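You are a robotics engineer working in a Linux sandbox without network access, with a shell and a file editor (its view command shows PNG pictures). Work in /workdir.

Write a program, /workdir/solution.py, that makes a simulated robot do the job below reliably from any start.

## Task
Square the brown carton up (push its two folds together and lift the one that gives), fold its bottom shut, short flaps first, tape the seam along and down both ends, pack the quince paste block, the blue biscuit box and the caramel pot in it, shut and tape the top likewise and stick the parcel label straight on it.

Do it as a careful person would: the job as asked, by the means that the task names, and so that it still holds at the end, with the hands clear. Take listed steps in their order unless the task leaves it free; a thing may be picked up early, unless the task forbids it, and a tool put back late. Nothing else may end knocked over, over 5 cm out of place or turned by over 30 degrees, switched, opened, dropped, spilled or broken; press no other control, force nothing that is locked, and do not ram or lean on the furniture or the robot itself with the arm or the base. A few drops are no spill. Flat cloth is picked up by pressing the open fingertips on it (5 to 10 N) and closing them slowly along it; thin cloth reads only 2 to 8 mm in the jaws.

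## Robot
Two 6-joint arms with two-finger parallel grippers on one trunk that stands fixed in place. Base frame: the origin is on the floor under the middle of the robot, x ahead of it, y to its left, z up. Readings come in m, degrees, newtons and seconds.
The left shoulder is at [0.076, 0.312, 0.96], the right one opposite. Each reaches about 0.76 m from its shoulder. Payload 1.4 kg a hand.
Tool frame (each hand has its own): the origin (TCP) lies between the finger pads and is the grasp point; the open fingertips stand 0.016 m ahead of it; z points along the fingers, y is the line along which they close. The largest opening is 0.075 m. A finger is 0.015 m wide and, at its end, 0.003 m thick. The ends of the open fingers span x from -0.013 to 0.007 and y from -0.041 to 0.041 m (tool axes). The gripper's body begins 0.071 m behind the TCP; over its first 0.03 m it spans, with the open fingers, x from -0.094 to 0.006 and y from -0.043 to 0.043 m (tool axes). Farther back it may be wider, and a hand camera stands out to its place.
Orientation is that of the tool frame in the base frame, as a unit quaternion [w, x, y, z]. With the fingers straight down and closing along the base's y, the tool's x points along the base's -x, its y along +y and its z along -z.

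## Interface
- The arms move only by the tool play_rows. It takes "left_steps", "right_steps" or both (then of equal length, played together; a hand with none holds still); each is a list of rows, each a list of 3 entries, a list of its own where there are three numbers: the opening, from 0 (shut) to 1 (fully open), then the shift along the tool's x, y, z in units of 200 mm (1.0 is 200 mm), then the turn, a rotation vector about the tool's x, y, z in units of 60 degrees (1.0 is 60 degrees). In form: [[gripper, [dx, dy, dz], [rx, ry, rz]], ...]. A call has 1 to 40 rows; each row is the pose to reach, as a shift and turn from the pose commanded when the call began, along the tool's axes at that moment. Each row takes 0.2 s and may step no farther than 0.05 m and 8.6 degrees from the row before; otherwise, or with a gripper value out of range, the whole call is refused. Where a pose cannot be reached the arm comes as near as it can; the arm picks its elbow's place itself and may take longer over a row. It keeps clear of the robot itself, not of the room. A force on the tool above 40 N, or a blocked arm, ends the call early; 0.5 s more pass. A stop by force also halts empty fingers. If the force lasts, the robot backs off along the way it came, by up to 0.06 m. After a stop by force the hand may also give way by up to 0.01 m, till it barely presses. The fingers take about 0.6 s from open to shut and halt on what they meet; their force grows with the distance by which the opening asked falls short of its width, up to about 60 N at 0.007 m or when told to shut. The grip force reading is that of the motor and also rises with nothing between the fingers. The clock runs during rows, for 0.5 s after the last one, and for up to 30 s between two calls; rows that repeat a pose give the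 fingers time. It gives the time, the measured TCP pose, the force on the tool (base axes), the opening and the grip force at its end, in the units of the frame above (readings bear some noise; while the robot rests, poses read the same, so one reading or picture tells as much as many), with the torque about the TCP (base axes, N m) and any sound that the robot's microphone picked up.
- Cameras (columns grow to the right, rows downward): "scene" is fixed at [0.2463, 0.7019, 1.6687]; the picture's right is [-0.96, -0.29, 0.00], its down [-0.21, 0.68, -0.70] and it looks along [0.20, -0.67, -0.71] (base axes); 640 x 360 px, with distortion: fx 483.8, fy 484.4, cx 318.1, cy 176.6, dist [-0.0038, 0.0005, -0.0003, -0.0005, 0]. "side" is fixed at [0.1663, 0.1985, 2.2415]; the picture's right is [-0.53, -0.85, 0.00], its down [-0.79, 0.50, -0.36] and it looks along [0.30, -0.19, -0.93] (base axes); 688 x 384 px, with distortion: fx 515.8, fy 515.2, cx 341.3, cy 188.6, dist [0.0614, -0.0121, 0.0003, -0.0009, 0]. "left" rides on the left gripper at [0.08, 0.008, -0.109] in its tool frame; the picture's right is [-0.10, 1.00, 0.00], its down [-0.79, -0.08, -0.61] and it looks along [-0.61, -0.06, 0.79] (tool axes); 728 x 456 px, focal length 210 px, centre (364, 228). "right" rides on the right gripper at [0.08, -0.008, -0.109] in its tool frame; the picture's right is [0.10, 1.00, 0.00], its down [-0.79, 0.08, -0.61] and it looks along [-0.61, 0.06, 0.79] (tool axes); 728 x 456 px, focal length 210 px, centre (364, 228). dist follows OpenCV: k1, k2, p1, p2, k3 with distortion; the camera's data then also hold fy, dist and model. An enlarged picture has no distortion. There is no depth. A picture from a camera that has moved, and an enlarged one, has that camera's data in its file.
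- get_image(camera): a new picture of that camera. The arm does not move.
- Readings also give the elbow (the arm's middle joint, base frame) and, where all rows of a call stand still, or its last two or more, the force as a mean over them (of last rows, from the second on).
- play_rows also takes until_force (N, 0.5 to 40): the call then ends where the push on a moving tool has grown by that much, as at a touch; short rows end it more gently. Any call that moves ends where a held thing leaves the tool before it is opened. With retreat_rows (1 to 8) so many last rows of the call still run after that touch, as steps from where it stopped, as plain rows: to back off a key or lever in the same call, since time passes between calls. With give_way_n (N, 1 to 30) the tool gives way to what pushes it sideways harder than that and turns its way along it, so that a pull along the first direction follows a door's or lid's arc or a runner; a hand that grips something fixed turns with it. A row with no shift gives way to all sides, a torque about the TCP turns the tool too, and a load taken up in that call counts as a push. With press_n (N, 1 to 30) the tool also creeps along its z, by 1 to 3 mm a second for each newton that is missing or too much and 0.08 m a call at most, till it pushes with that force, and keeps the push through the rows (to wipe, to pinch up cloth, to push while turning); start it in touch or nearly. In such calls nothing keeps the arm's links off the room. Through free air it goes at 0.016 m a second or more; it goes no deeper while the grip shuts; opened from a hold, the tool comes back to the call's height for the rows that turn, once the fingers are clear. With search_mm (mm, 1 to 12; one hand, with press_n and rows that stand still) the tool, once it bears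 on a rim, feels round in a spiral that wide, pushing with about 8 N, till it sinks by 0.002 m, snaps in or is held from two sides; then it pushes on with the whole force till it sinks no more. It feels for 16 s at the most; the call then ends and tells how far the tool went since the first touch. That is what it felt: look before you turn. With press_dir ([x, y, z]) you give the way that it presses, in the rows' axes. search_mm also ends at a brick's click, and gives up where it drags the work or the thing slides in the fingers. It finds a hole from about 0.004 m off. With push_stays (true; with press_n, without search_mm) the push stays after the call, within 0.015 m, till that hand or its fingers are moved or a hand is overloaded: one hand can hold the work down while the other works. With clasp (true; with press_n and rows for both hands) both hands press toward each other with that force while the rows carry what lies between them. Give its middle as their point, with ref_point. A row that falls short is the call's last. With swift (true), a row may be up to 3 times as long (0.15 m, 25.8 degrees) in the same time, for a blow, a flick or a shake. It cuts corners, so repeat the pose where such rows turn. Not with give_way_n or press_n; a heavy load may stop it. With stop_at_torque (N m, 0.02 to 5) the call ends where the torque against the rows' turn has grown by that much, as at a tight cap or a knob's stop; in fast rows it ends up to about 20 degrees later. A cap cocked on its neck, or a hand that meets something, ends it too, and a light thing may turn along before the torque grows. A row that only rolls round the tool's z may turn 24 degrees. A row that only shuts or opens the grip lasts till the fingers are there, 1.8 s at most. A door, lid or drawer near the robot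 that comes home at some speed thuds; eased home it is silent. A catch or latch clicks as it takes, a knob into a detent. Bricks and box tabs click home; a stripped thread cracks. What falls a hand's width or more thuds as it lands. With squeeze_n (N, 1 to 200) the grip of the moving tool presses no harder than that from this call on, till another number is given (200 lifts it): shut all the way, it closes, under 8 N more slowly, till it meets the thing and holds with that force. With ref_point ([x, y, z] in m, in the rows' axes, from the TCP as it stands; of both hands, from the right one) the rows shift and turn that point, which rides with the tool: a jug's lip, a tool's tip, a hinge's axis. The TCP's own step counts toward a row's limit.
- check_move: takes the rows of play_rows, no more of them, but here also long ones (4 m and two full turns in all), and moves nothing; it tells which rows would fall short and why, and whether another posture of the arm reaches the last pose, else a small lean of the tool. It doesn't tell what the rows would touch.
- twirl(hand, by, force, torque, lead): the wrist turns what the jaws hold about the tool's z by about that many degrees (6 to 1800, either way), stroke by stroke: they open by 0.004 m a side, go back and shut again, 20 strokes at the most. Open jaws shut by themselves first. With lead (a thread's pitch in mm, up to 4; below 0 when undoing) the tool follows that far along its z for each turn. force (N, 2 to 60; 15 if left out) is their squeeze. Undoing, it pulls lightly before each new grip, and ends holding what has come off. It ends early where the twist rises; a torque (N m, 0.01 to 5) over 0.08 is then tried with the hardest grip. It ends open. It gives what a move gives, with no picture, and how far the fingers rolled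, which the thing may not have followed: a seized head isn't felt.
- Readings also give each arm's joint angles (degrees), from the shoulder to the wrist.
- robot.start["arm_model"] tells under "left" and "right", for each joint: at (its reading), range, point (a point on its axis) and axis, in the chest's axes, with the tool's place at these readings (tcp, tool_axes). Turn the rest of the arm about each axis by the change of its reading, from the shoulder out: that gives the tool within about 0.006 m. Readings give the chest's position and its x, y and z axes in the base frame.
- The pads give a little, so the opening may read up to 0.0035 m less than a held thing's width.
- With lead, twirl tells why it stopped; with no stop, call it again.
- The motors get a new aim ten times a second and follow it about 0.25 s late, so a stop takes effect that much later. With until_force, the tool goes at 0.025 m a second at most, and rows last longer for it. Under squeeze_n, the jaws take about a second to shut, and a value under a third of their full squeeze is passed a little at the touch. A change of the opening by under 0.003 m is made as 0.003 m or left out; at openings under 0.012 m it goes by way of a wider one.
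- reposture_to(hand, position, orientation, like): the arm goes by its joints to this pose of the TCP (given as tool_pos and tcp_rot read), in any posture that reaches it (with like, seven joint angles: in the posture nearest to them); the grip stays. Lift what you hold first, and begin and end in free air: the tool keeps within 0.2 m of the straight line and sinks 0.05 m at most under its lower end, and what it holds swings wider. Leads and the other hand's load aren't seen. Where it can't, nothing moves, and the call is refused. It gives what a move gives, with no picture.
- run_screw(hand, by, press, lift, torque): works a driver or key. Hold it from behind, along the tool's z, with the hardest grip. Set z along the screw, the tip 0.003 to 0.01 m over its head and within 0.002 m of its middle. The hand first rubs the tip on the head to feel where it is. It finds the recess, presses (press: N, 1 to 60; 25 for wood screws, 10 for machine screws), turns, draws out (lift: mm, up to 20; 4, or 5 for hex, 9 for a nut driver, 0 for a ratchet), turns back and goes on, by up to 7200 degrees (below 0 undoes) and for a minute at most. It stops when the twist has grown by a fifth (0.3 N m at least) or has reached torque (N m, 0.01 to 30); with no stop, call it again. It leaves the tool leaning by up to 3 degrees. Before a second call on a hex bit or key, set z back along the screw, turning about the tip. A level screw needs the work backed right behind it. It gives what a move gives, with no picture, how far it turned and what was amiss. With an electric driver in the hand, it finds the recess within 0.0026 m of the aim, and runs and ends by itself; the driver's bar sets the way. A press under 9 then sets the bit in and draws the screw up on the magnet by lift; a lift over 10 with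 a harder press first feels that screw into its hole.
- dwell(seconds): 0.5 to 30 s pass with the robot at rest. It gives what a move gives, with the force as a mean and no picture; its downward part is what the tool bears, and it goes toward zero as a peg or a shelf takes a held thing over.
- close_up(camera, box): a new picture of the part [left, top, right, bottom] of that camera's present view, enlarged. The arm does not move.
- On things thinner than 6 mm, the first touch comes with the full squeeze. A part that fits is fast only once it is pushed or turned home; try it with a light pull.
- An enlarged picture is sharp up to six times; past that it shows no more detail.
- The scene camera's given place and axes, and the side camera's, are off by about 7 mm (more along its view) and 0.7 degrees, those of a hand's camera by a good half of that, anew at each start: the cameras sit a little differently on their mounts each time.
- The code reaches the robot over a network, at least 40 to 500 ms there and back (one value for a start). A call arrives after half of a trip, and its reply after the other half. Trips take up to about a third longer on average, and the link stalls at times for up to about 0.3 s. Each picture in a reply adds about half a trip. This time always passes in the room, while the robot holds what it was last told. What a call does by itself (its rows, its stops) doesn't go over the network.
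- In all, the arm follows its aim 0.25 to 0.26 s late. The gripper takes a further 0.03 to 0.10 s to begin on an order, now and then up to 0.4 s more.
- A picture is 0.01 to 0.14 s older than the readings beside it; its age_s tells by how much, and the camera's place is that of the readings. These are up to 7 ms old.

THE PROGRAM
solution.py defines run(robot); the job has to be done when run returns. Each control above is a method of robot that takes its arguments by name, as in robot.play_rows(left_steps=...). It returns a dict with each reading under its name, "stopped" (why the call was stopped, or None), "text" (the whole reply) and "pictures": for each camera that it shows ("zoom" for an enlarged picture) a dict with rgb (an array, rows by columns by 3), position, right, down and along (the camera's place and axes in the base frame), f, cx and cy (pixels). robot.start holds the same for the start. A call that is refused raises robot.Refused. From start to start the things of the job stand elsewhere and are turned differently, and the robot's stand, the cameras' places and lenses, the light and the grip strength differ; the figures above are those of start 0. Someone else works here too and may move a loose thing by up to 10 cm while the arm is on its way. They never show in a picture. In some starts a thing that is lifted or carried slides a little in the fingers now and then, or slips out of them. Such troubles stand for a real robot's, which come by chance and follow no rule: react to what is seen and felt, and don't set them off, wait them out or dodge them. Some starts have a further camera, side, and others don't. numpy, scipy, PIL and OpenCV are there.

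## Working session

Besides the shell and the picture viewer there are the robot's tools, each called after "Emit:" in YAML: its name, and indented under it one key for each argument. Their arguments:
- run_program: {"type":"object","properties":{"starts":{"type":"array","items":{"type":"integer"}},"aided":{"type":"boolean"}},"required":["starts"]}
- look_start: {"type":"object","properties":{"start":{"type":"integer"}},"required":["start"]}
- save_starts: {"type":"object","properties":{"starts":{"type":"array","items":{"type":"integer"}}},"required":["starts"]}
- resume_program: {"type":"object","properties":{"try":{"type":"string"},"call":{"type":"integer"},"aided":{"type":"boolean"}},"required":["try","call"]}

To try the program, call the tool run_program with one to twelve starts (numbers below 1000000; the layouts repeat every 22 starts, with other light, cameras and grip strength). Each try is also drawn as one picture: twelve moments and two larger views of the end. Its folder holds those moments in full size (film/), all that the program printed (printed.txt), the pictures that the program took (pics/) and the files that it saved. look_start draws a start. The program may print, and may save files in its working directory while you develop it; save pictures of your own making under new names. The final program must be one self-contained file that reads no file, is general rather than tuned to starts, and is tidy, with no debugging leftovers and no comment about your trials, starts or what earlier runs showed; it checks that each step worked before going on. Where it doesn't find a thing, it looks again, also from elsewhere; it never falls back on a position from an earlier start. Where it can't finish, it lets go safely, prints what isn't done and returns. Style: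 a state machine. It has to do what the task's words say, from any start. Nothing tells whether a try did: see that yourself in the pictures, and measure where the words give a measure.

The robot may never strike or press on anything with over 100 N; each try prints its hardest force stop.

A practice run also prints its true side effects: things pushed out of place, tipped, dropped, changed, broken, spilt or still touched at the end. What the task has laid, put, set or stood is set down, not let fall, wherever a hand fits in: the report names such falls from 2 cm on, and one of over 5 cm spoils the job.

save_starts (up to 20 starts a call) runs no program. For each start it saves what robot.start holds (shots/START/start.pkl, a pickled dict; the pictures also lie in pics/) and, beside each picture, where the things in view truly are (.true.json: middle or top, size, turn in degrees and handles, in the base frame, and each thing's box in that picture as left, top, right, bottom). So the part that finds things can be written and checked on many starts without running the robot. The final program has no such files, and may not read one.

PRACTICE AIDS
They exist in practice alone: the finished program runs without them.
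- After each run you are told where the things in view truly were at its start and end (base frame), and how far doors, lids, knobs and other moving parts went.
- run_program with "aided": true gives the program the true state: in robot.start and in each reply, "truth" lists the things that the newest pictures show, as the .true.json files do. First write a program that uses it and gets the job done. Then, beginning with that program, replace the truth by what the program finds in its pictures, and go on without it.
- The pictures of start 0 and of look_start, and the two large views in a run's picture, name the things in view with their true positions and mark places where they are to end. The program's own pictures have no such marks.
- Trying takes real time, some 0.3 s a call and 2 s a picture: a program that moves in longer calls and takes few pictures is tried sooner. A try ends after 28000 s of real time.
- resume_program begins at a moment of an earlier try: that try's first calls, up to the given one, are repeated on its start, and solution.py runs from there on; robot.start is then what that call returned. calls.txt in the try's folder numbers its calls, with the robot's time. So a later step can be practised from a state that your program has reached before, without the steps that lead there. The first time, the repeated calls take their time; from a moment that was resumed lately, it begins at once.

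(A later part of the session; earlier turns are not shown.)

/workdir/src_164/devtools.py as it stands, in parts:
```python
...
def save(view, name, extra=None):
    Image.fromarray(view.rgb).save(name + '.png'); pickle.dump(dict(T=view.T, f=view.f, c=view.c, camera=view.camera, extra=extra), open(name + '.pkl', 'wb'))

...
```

View /tmp/m.png

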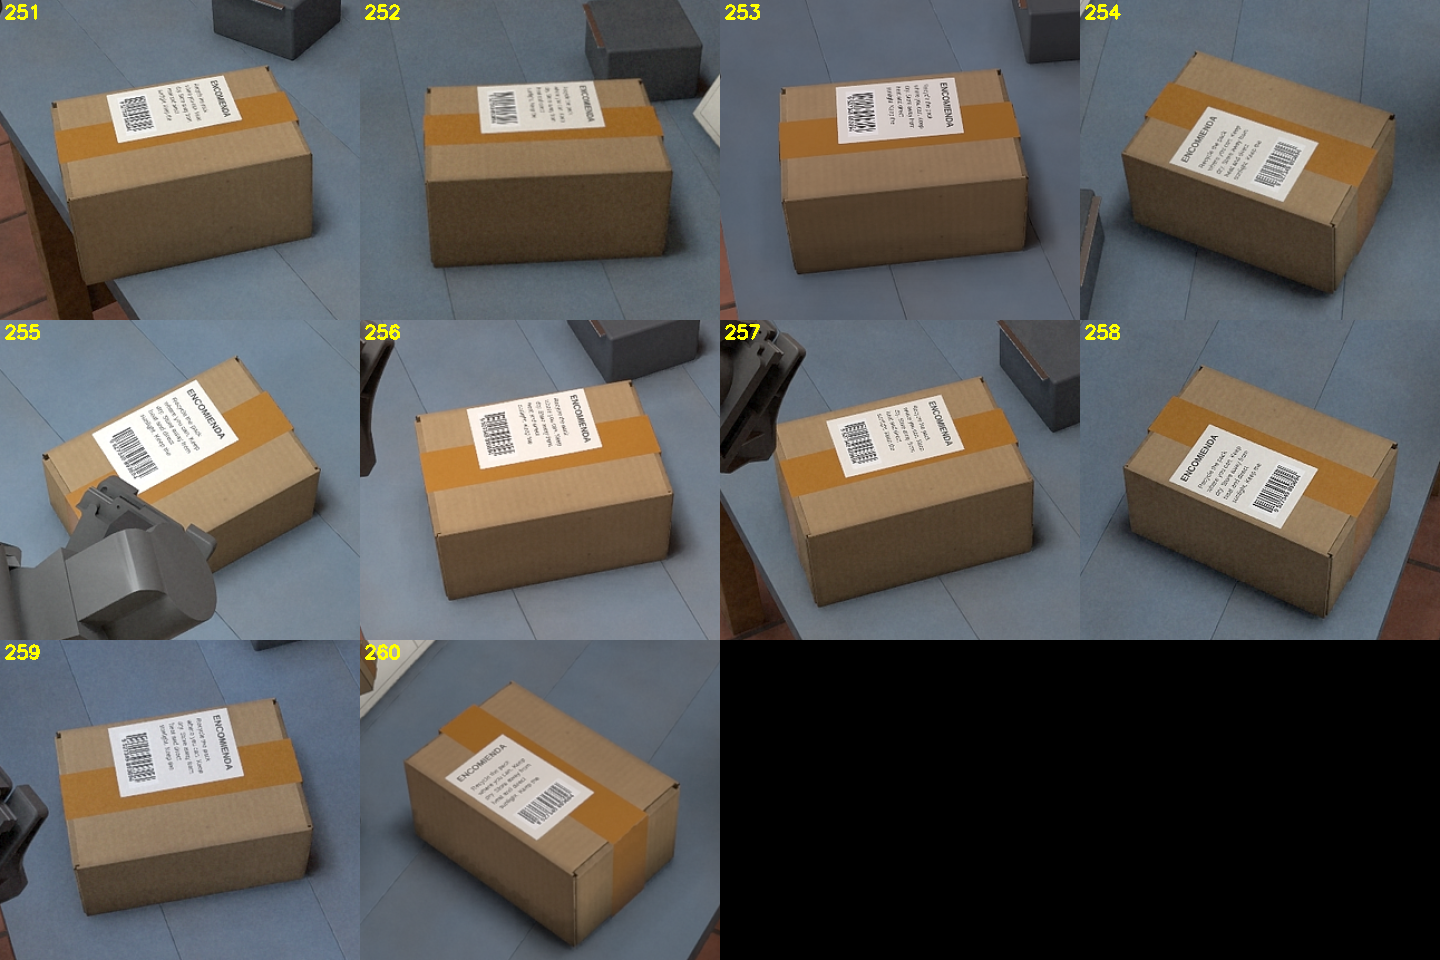

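```bash
cd /workdir/runs/165_start256; ls . film; ls pics | grep png | wc -l; cat printed.txt | tail -30; for d in ../165_start*; do echo $d; tail -n 8 $d/printed.txt; done
```

```text
.:
calls.txt
film
film.png
pics
printed.txt
solution.py

film:
00_0s.png
01_32s.png
02_81s.png
03_112s.png
04_151s.png
05_223s.png
06_370s.png
07_511s.png
08_632s.png
09_739s.png
10_916s.png
11_1045s.png
185
The job is done.
../165_start251
pack: stopped in row 7 (left hand): the held thing left the tool; the commanded pose is now the measured one
The job is done.
../165_start252
The job is done.
../165_start253
tape: stopped in row 9 (right hand): the held thing left the tool; the commanded pose is now the measured one
pack: stopped in row 4 (left hand): the held thing left the tool; the commanded pose is now the measured one
pack: stopped in row 11 (left hand): the held thing left the tool; the commanded pose is now the measured one
bring: the biscuit box has moved
pack: stopped in row 6 (left hand): the held thing left the tool; the commanded pose is now the measured one
The job is done.
../165_start254
The job is done.
../165_start255
clear: the biscuit box can't be taken where it is
The job is done.
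../165_start256
The job is done.
../165_start257
The job is done.
../165_start258
The job is done.
../165_start259
The job is done.
../165_start260
The job is done.
```

View /workdir/runs/165_start256/film.png

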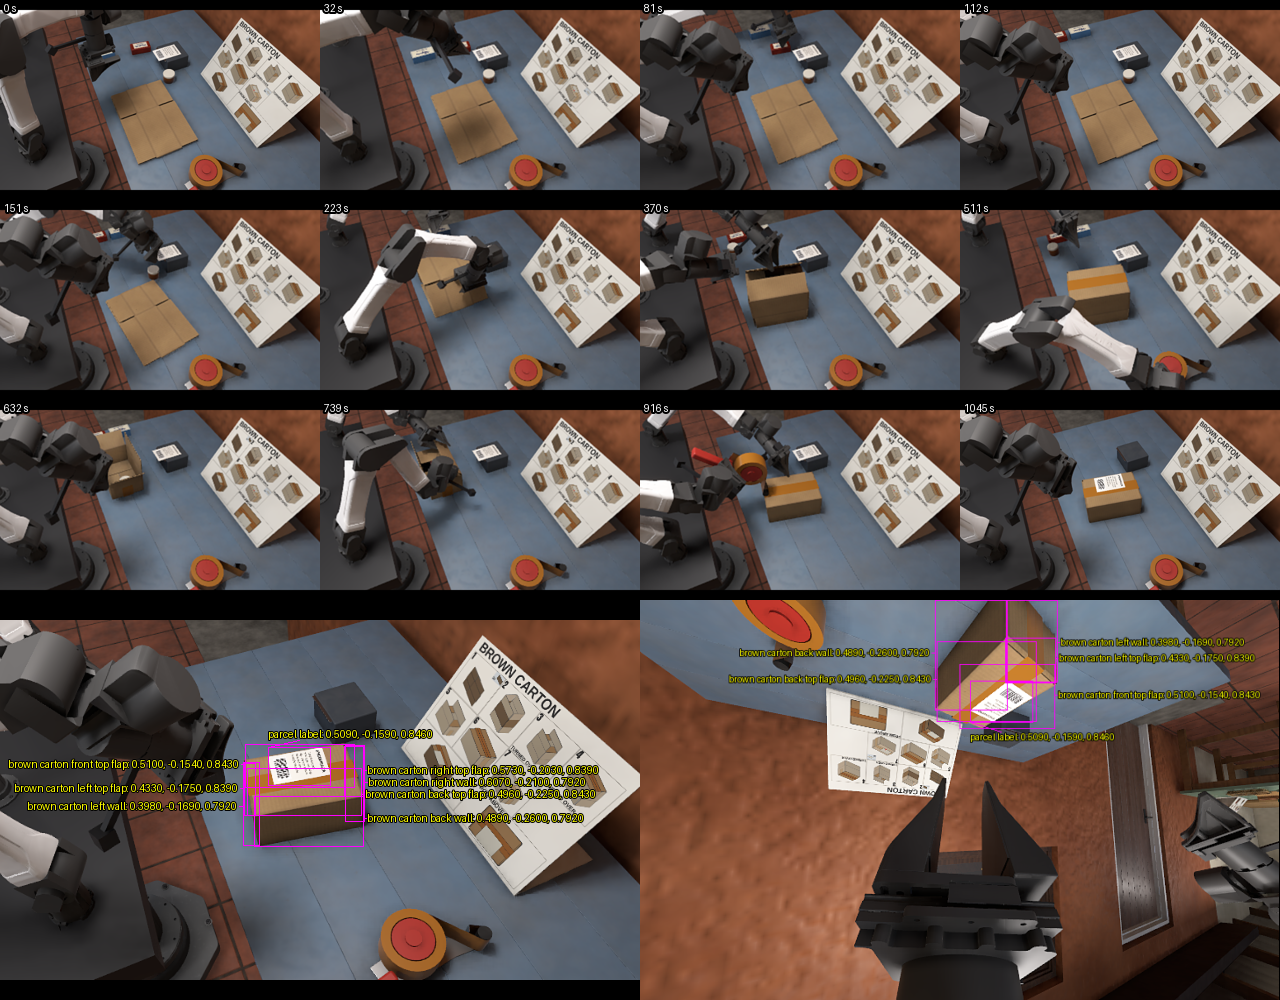

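```bash
cd /workdir/runs/165_start256; ls pics | grep png | sort -n | tr '\n' ' '; echo; wc -l calls.txt; awk 'NR%25==0' calls.txt | cut -c1-120; cd /workdir/src; python3 lint.py; grep -nE "open\(|truth|imwrite|\.save\(|pickle|TODO|debug" ../solution.py | head
```

```text
000_left.png 000_right.png 000_scene.png 000_side.png 004_scene.png 005_right.png 006_left.png 007_side.png 009_right.png 010_left.png 013_right.png 014_left.png 016_right.png 017_left.png 020_right.png 021_left.png 023_right.png 024_left.png 027_scene.png 028_right.png 029_left.png 030_side.png 033_right.png 034_left.png 036_right.png 037_left.png 040_right.png 041_left.png 045_left.png 049_left.png 055_left.png 064_left.png 066_left.png 070_left.png 074_left.png 081_left.png 091_left.png 094_zoom.png 095_left.png 099_scene.png 100_right.png 101_left.png 102_side.png 104_scene.png 105_right.png 106_left.png 107_side.png 115_scene.png 116_right.png 117_left.png 118_side.png 120_scene.png 121_right.png 122_left.png 123_side.png 127_left.png 130_left.png 135_left.png 142_left.png 145_zoom.png 146_left.png 147_right.png 149_zoom.png 150_left.png 151_right.png 155_zoom.png 156_left.png 157_right.png 159_zoom.png 160_left.png 161_right.png 179_zoom.png 180_left.png 181_right.png 184_zoom.png 185_right.png 194_zoom.png 195_left.png 196_right.png 198_zoom.png 199_left.png 200_right.png 220_zoom.png 221_left.png 222_right.png 224_zoom.png 225_right.png 246_zoom.png 247_left.png 248_right.png 251_right.png 254_right.png 259_right.png 261_right.png 263_zoom.png 264_left.png 272_right.png 288_right.png 296_right.png 323_right.png 325_zoom.png 326_left.png 327_right.png 329_zoom.png 330_left.png 331_right.png 344_zoom.png 345_left.png 346_right.png 348_zoom.png 349_right.png 358_zoom.png 359_left.png 360_right.png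 362_zoom.png 363_left.png 364_right.png 373_zoom.png 374_left.png 375_right.png 377_left.png 380_left.png 385_zoom.png 386_left.png 387_left.png 396_zoom.png 397_left.png 398_right.png 400_left.png 402_left.png 406_zoom.png 407_left.png 408_left.png 416_zoom.png 417_left.png 418_right.png 421_left.png 424_left.png 428_zoom.png 429_left.png 430_left.png 439_zoom.png 440_left.png 441_right.png 443_zoom.png 444_left.png 446_right.png 453_zoom.png 454_left.png 455_right.png 457_zoom.png 458_left.png 459_right.png 478_zoom.png 479_left.png 480_right.png 482_zoom.png 483_right.png 505_zoom.png 506_left.png 507_right.png 509_right.png 513_right.png 518_right.png 520_right.png 522_zoom.png 523_left.png 528_right.png 546_right.png 554_right.png 572_right.png 574_zoom.png 575_left.png 576_right.png 578_zoom.png 579_left.png 590_zoom.png 605_zoom.png 606_left.png 607_right.png 609_zoom.png 610_left.png 616_zoom.png 617_left.png 618_right.png 
565 calls.txt
25 26.7 s get_image
50 64.9 s play_rows
75 100.3 s play_rows
100 142.7 s play_rows
125 173.1 s get_image
150 251.8 s play_rows
175 297.2 s play_rows
200 356.4 s play_rows
225 405.0 s play_rows
250 456.2 s play_rows
275 497.9 s play_rows
300 554.1 s play_rows
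325 588.4 s play_rows
350 629.3 s play_rows
375 666.7 s play_rows
400 702.4 s get_image
425 751.2 s play_rows
450 807.5 s play_rows
475 854.6 s play_rows
500 911.1 s play_rows
525 956.1 s get_image
550 1001.0 s play_rows
unused globals []
attrs only stored []
lines 2683 longest 178 over140 26 triple 0
never loaded []
```

```bash
cd /workdir/runs/165_start256/pics; python3 -c "
from PIL import Image
import numpy as np
fs=['439_zoom.png','440_left.png','444_left.png','446_right.png','454_left.png','455_right.png']
ims=[np.array(Image.open(f).convert('RGB').resize((640,400))) for f in fs]
ims=[np.clip((i/255.)**0.75*255,0,255).astype('u1') for i in ims]
Image.fromarray(np.vstack([np.hstack(ims[i:i+2]) for i in (0,2,4)])).save('/tmp/m2.png')"
```

```text
(no output)
```

View /tmp/m2.png

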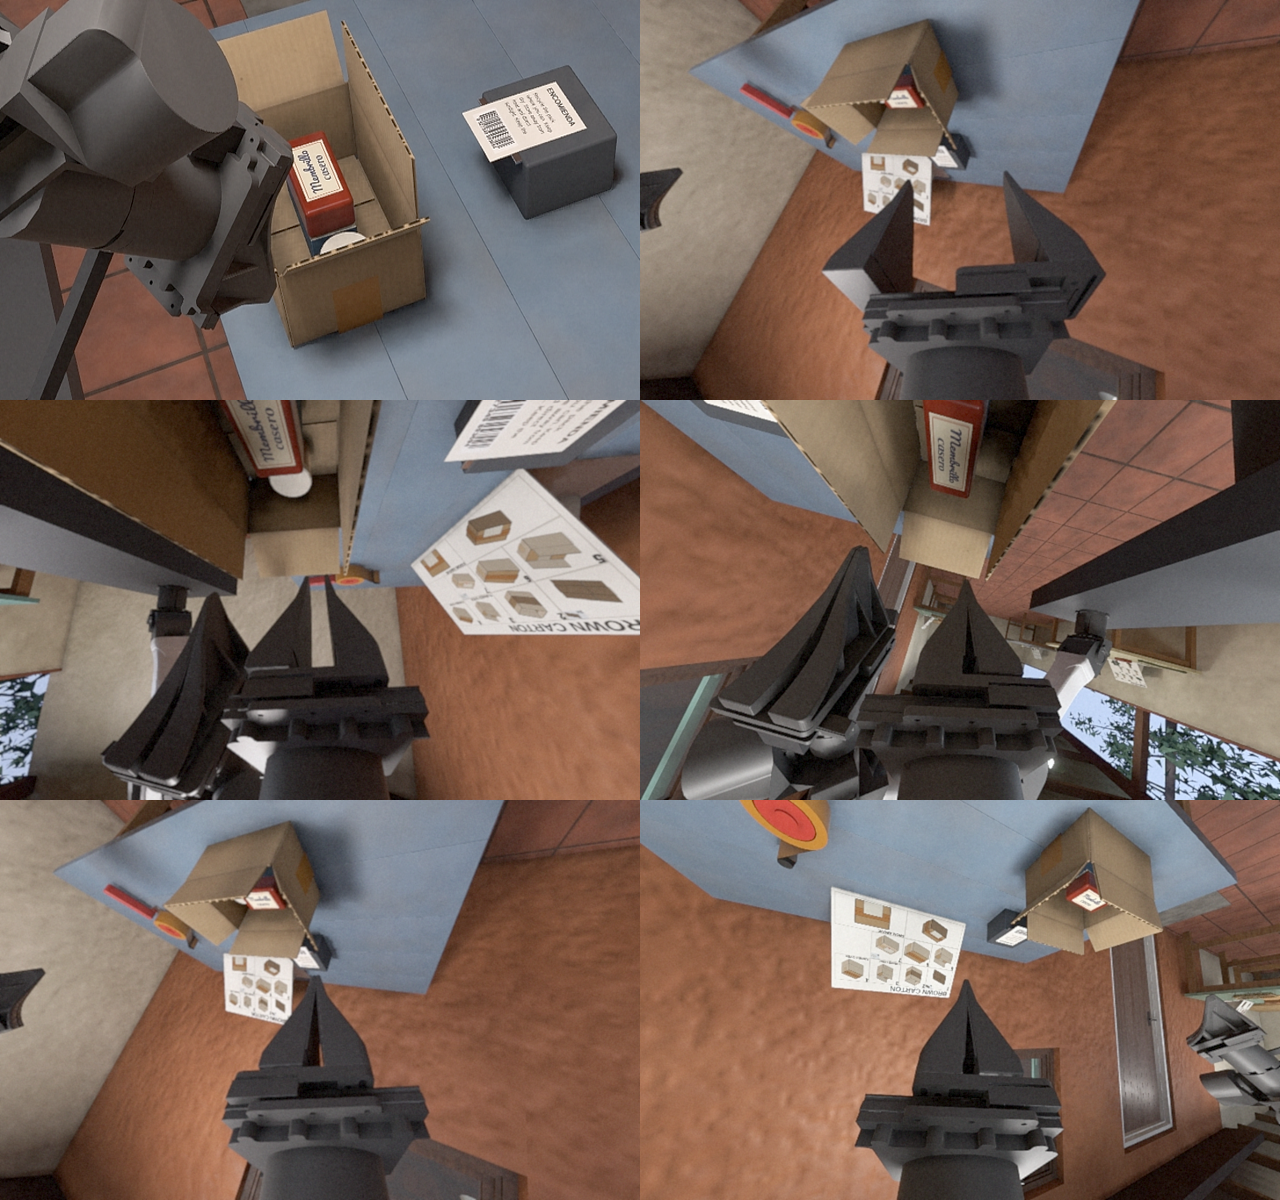

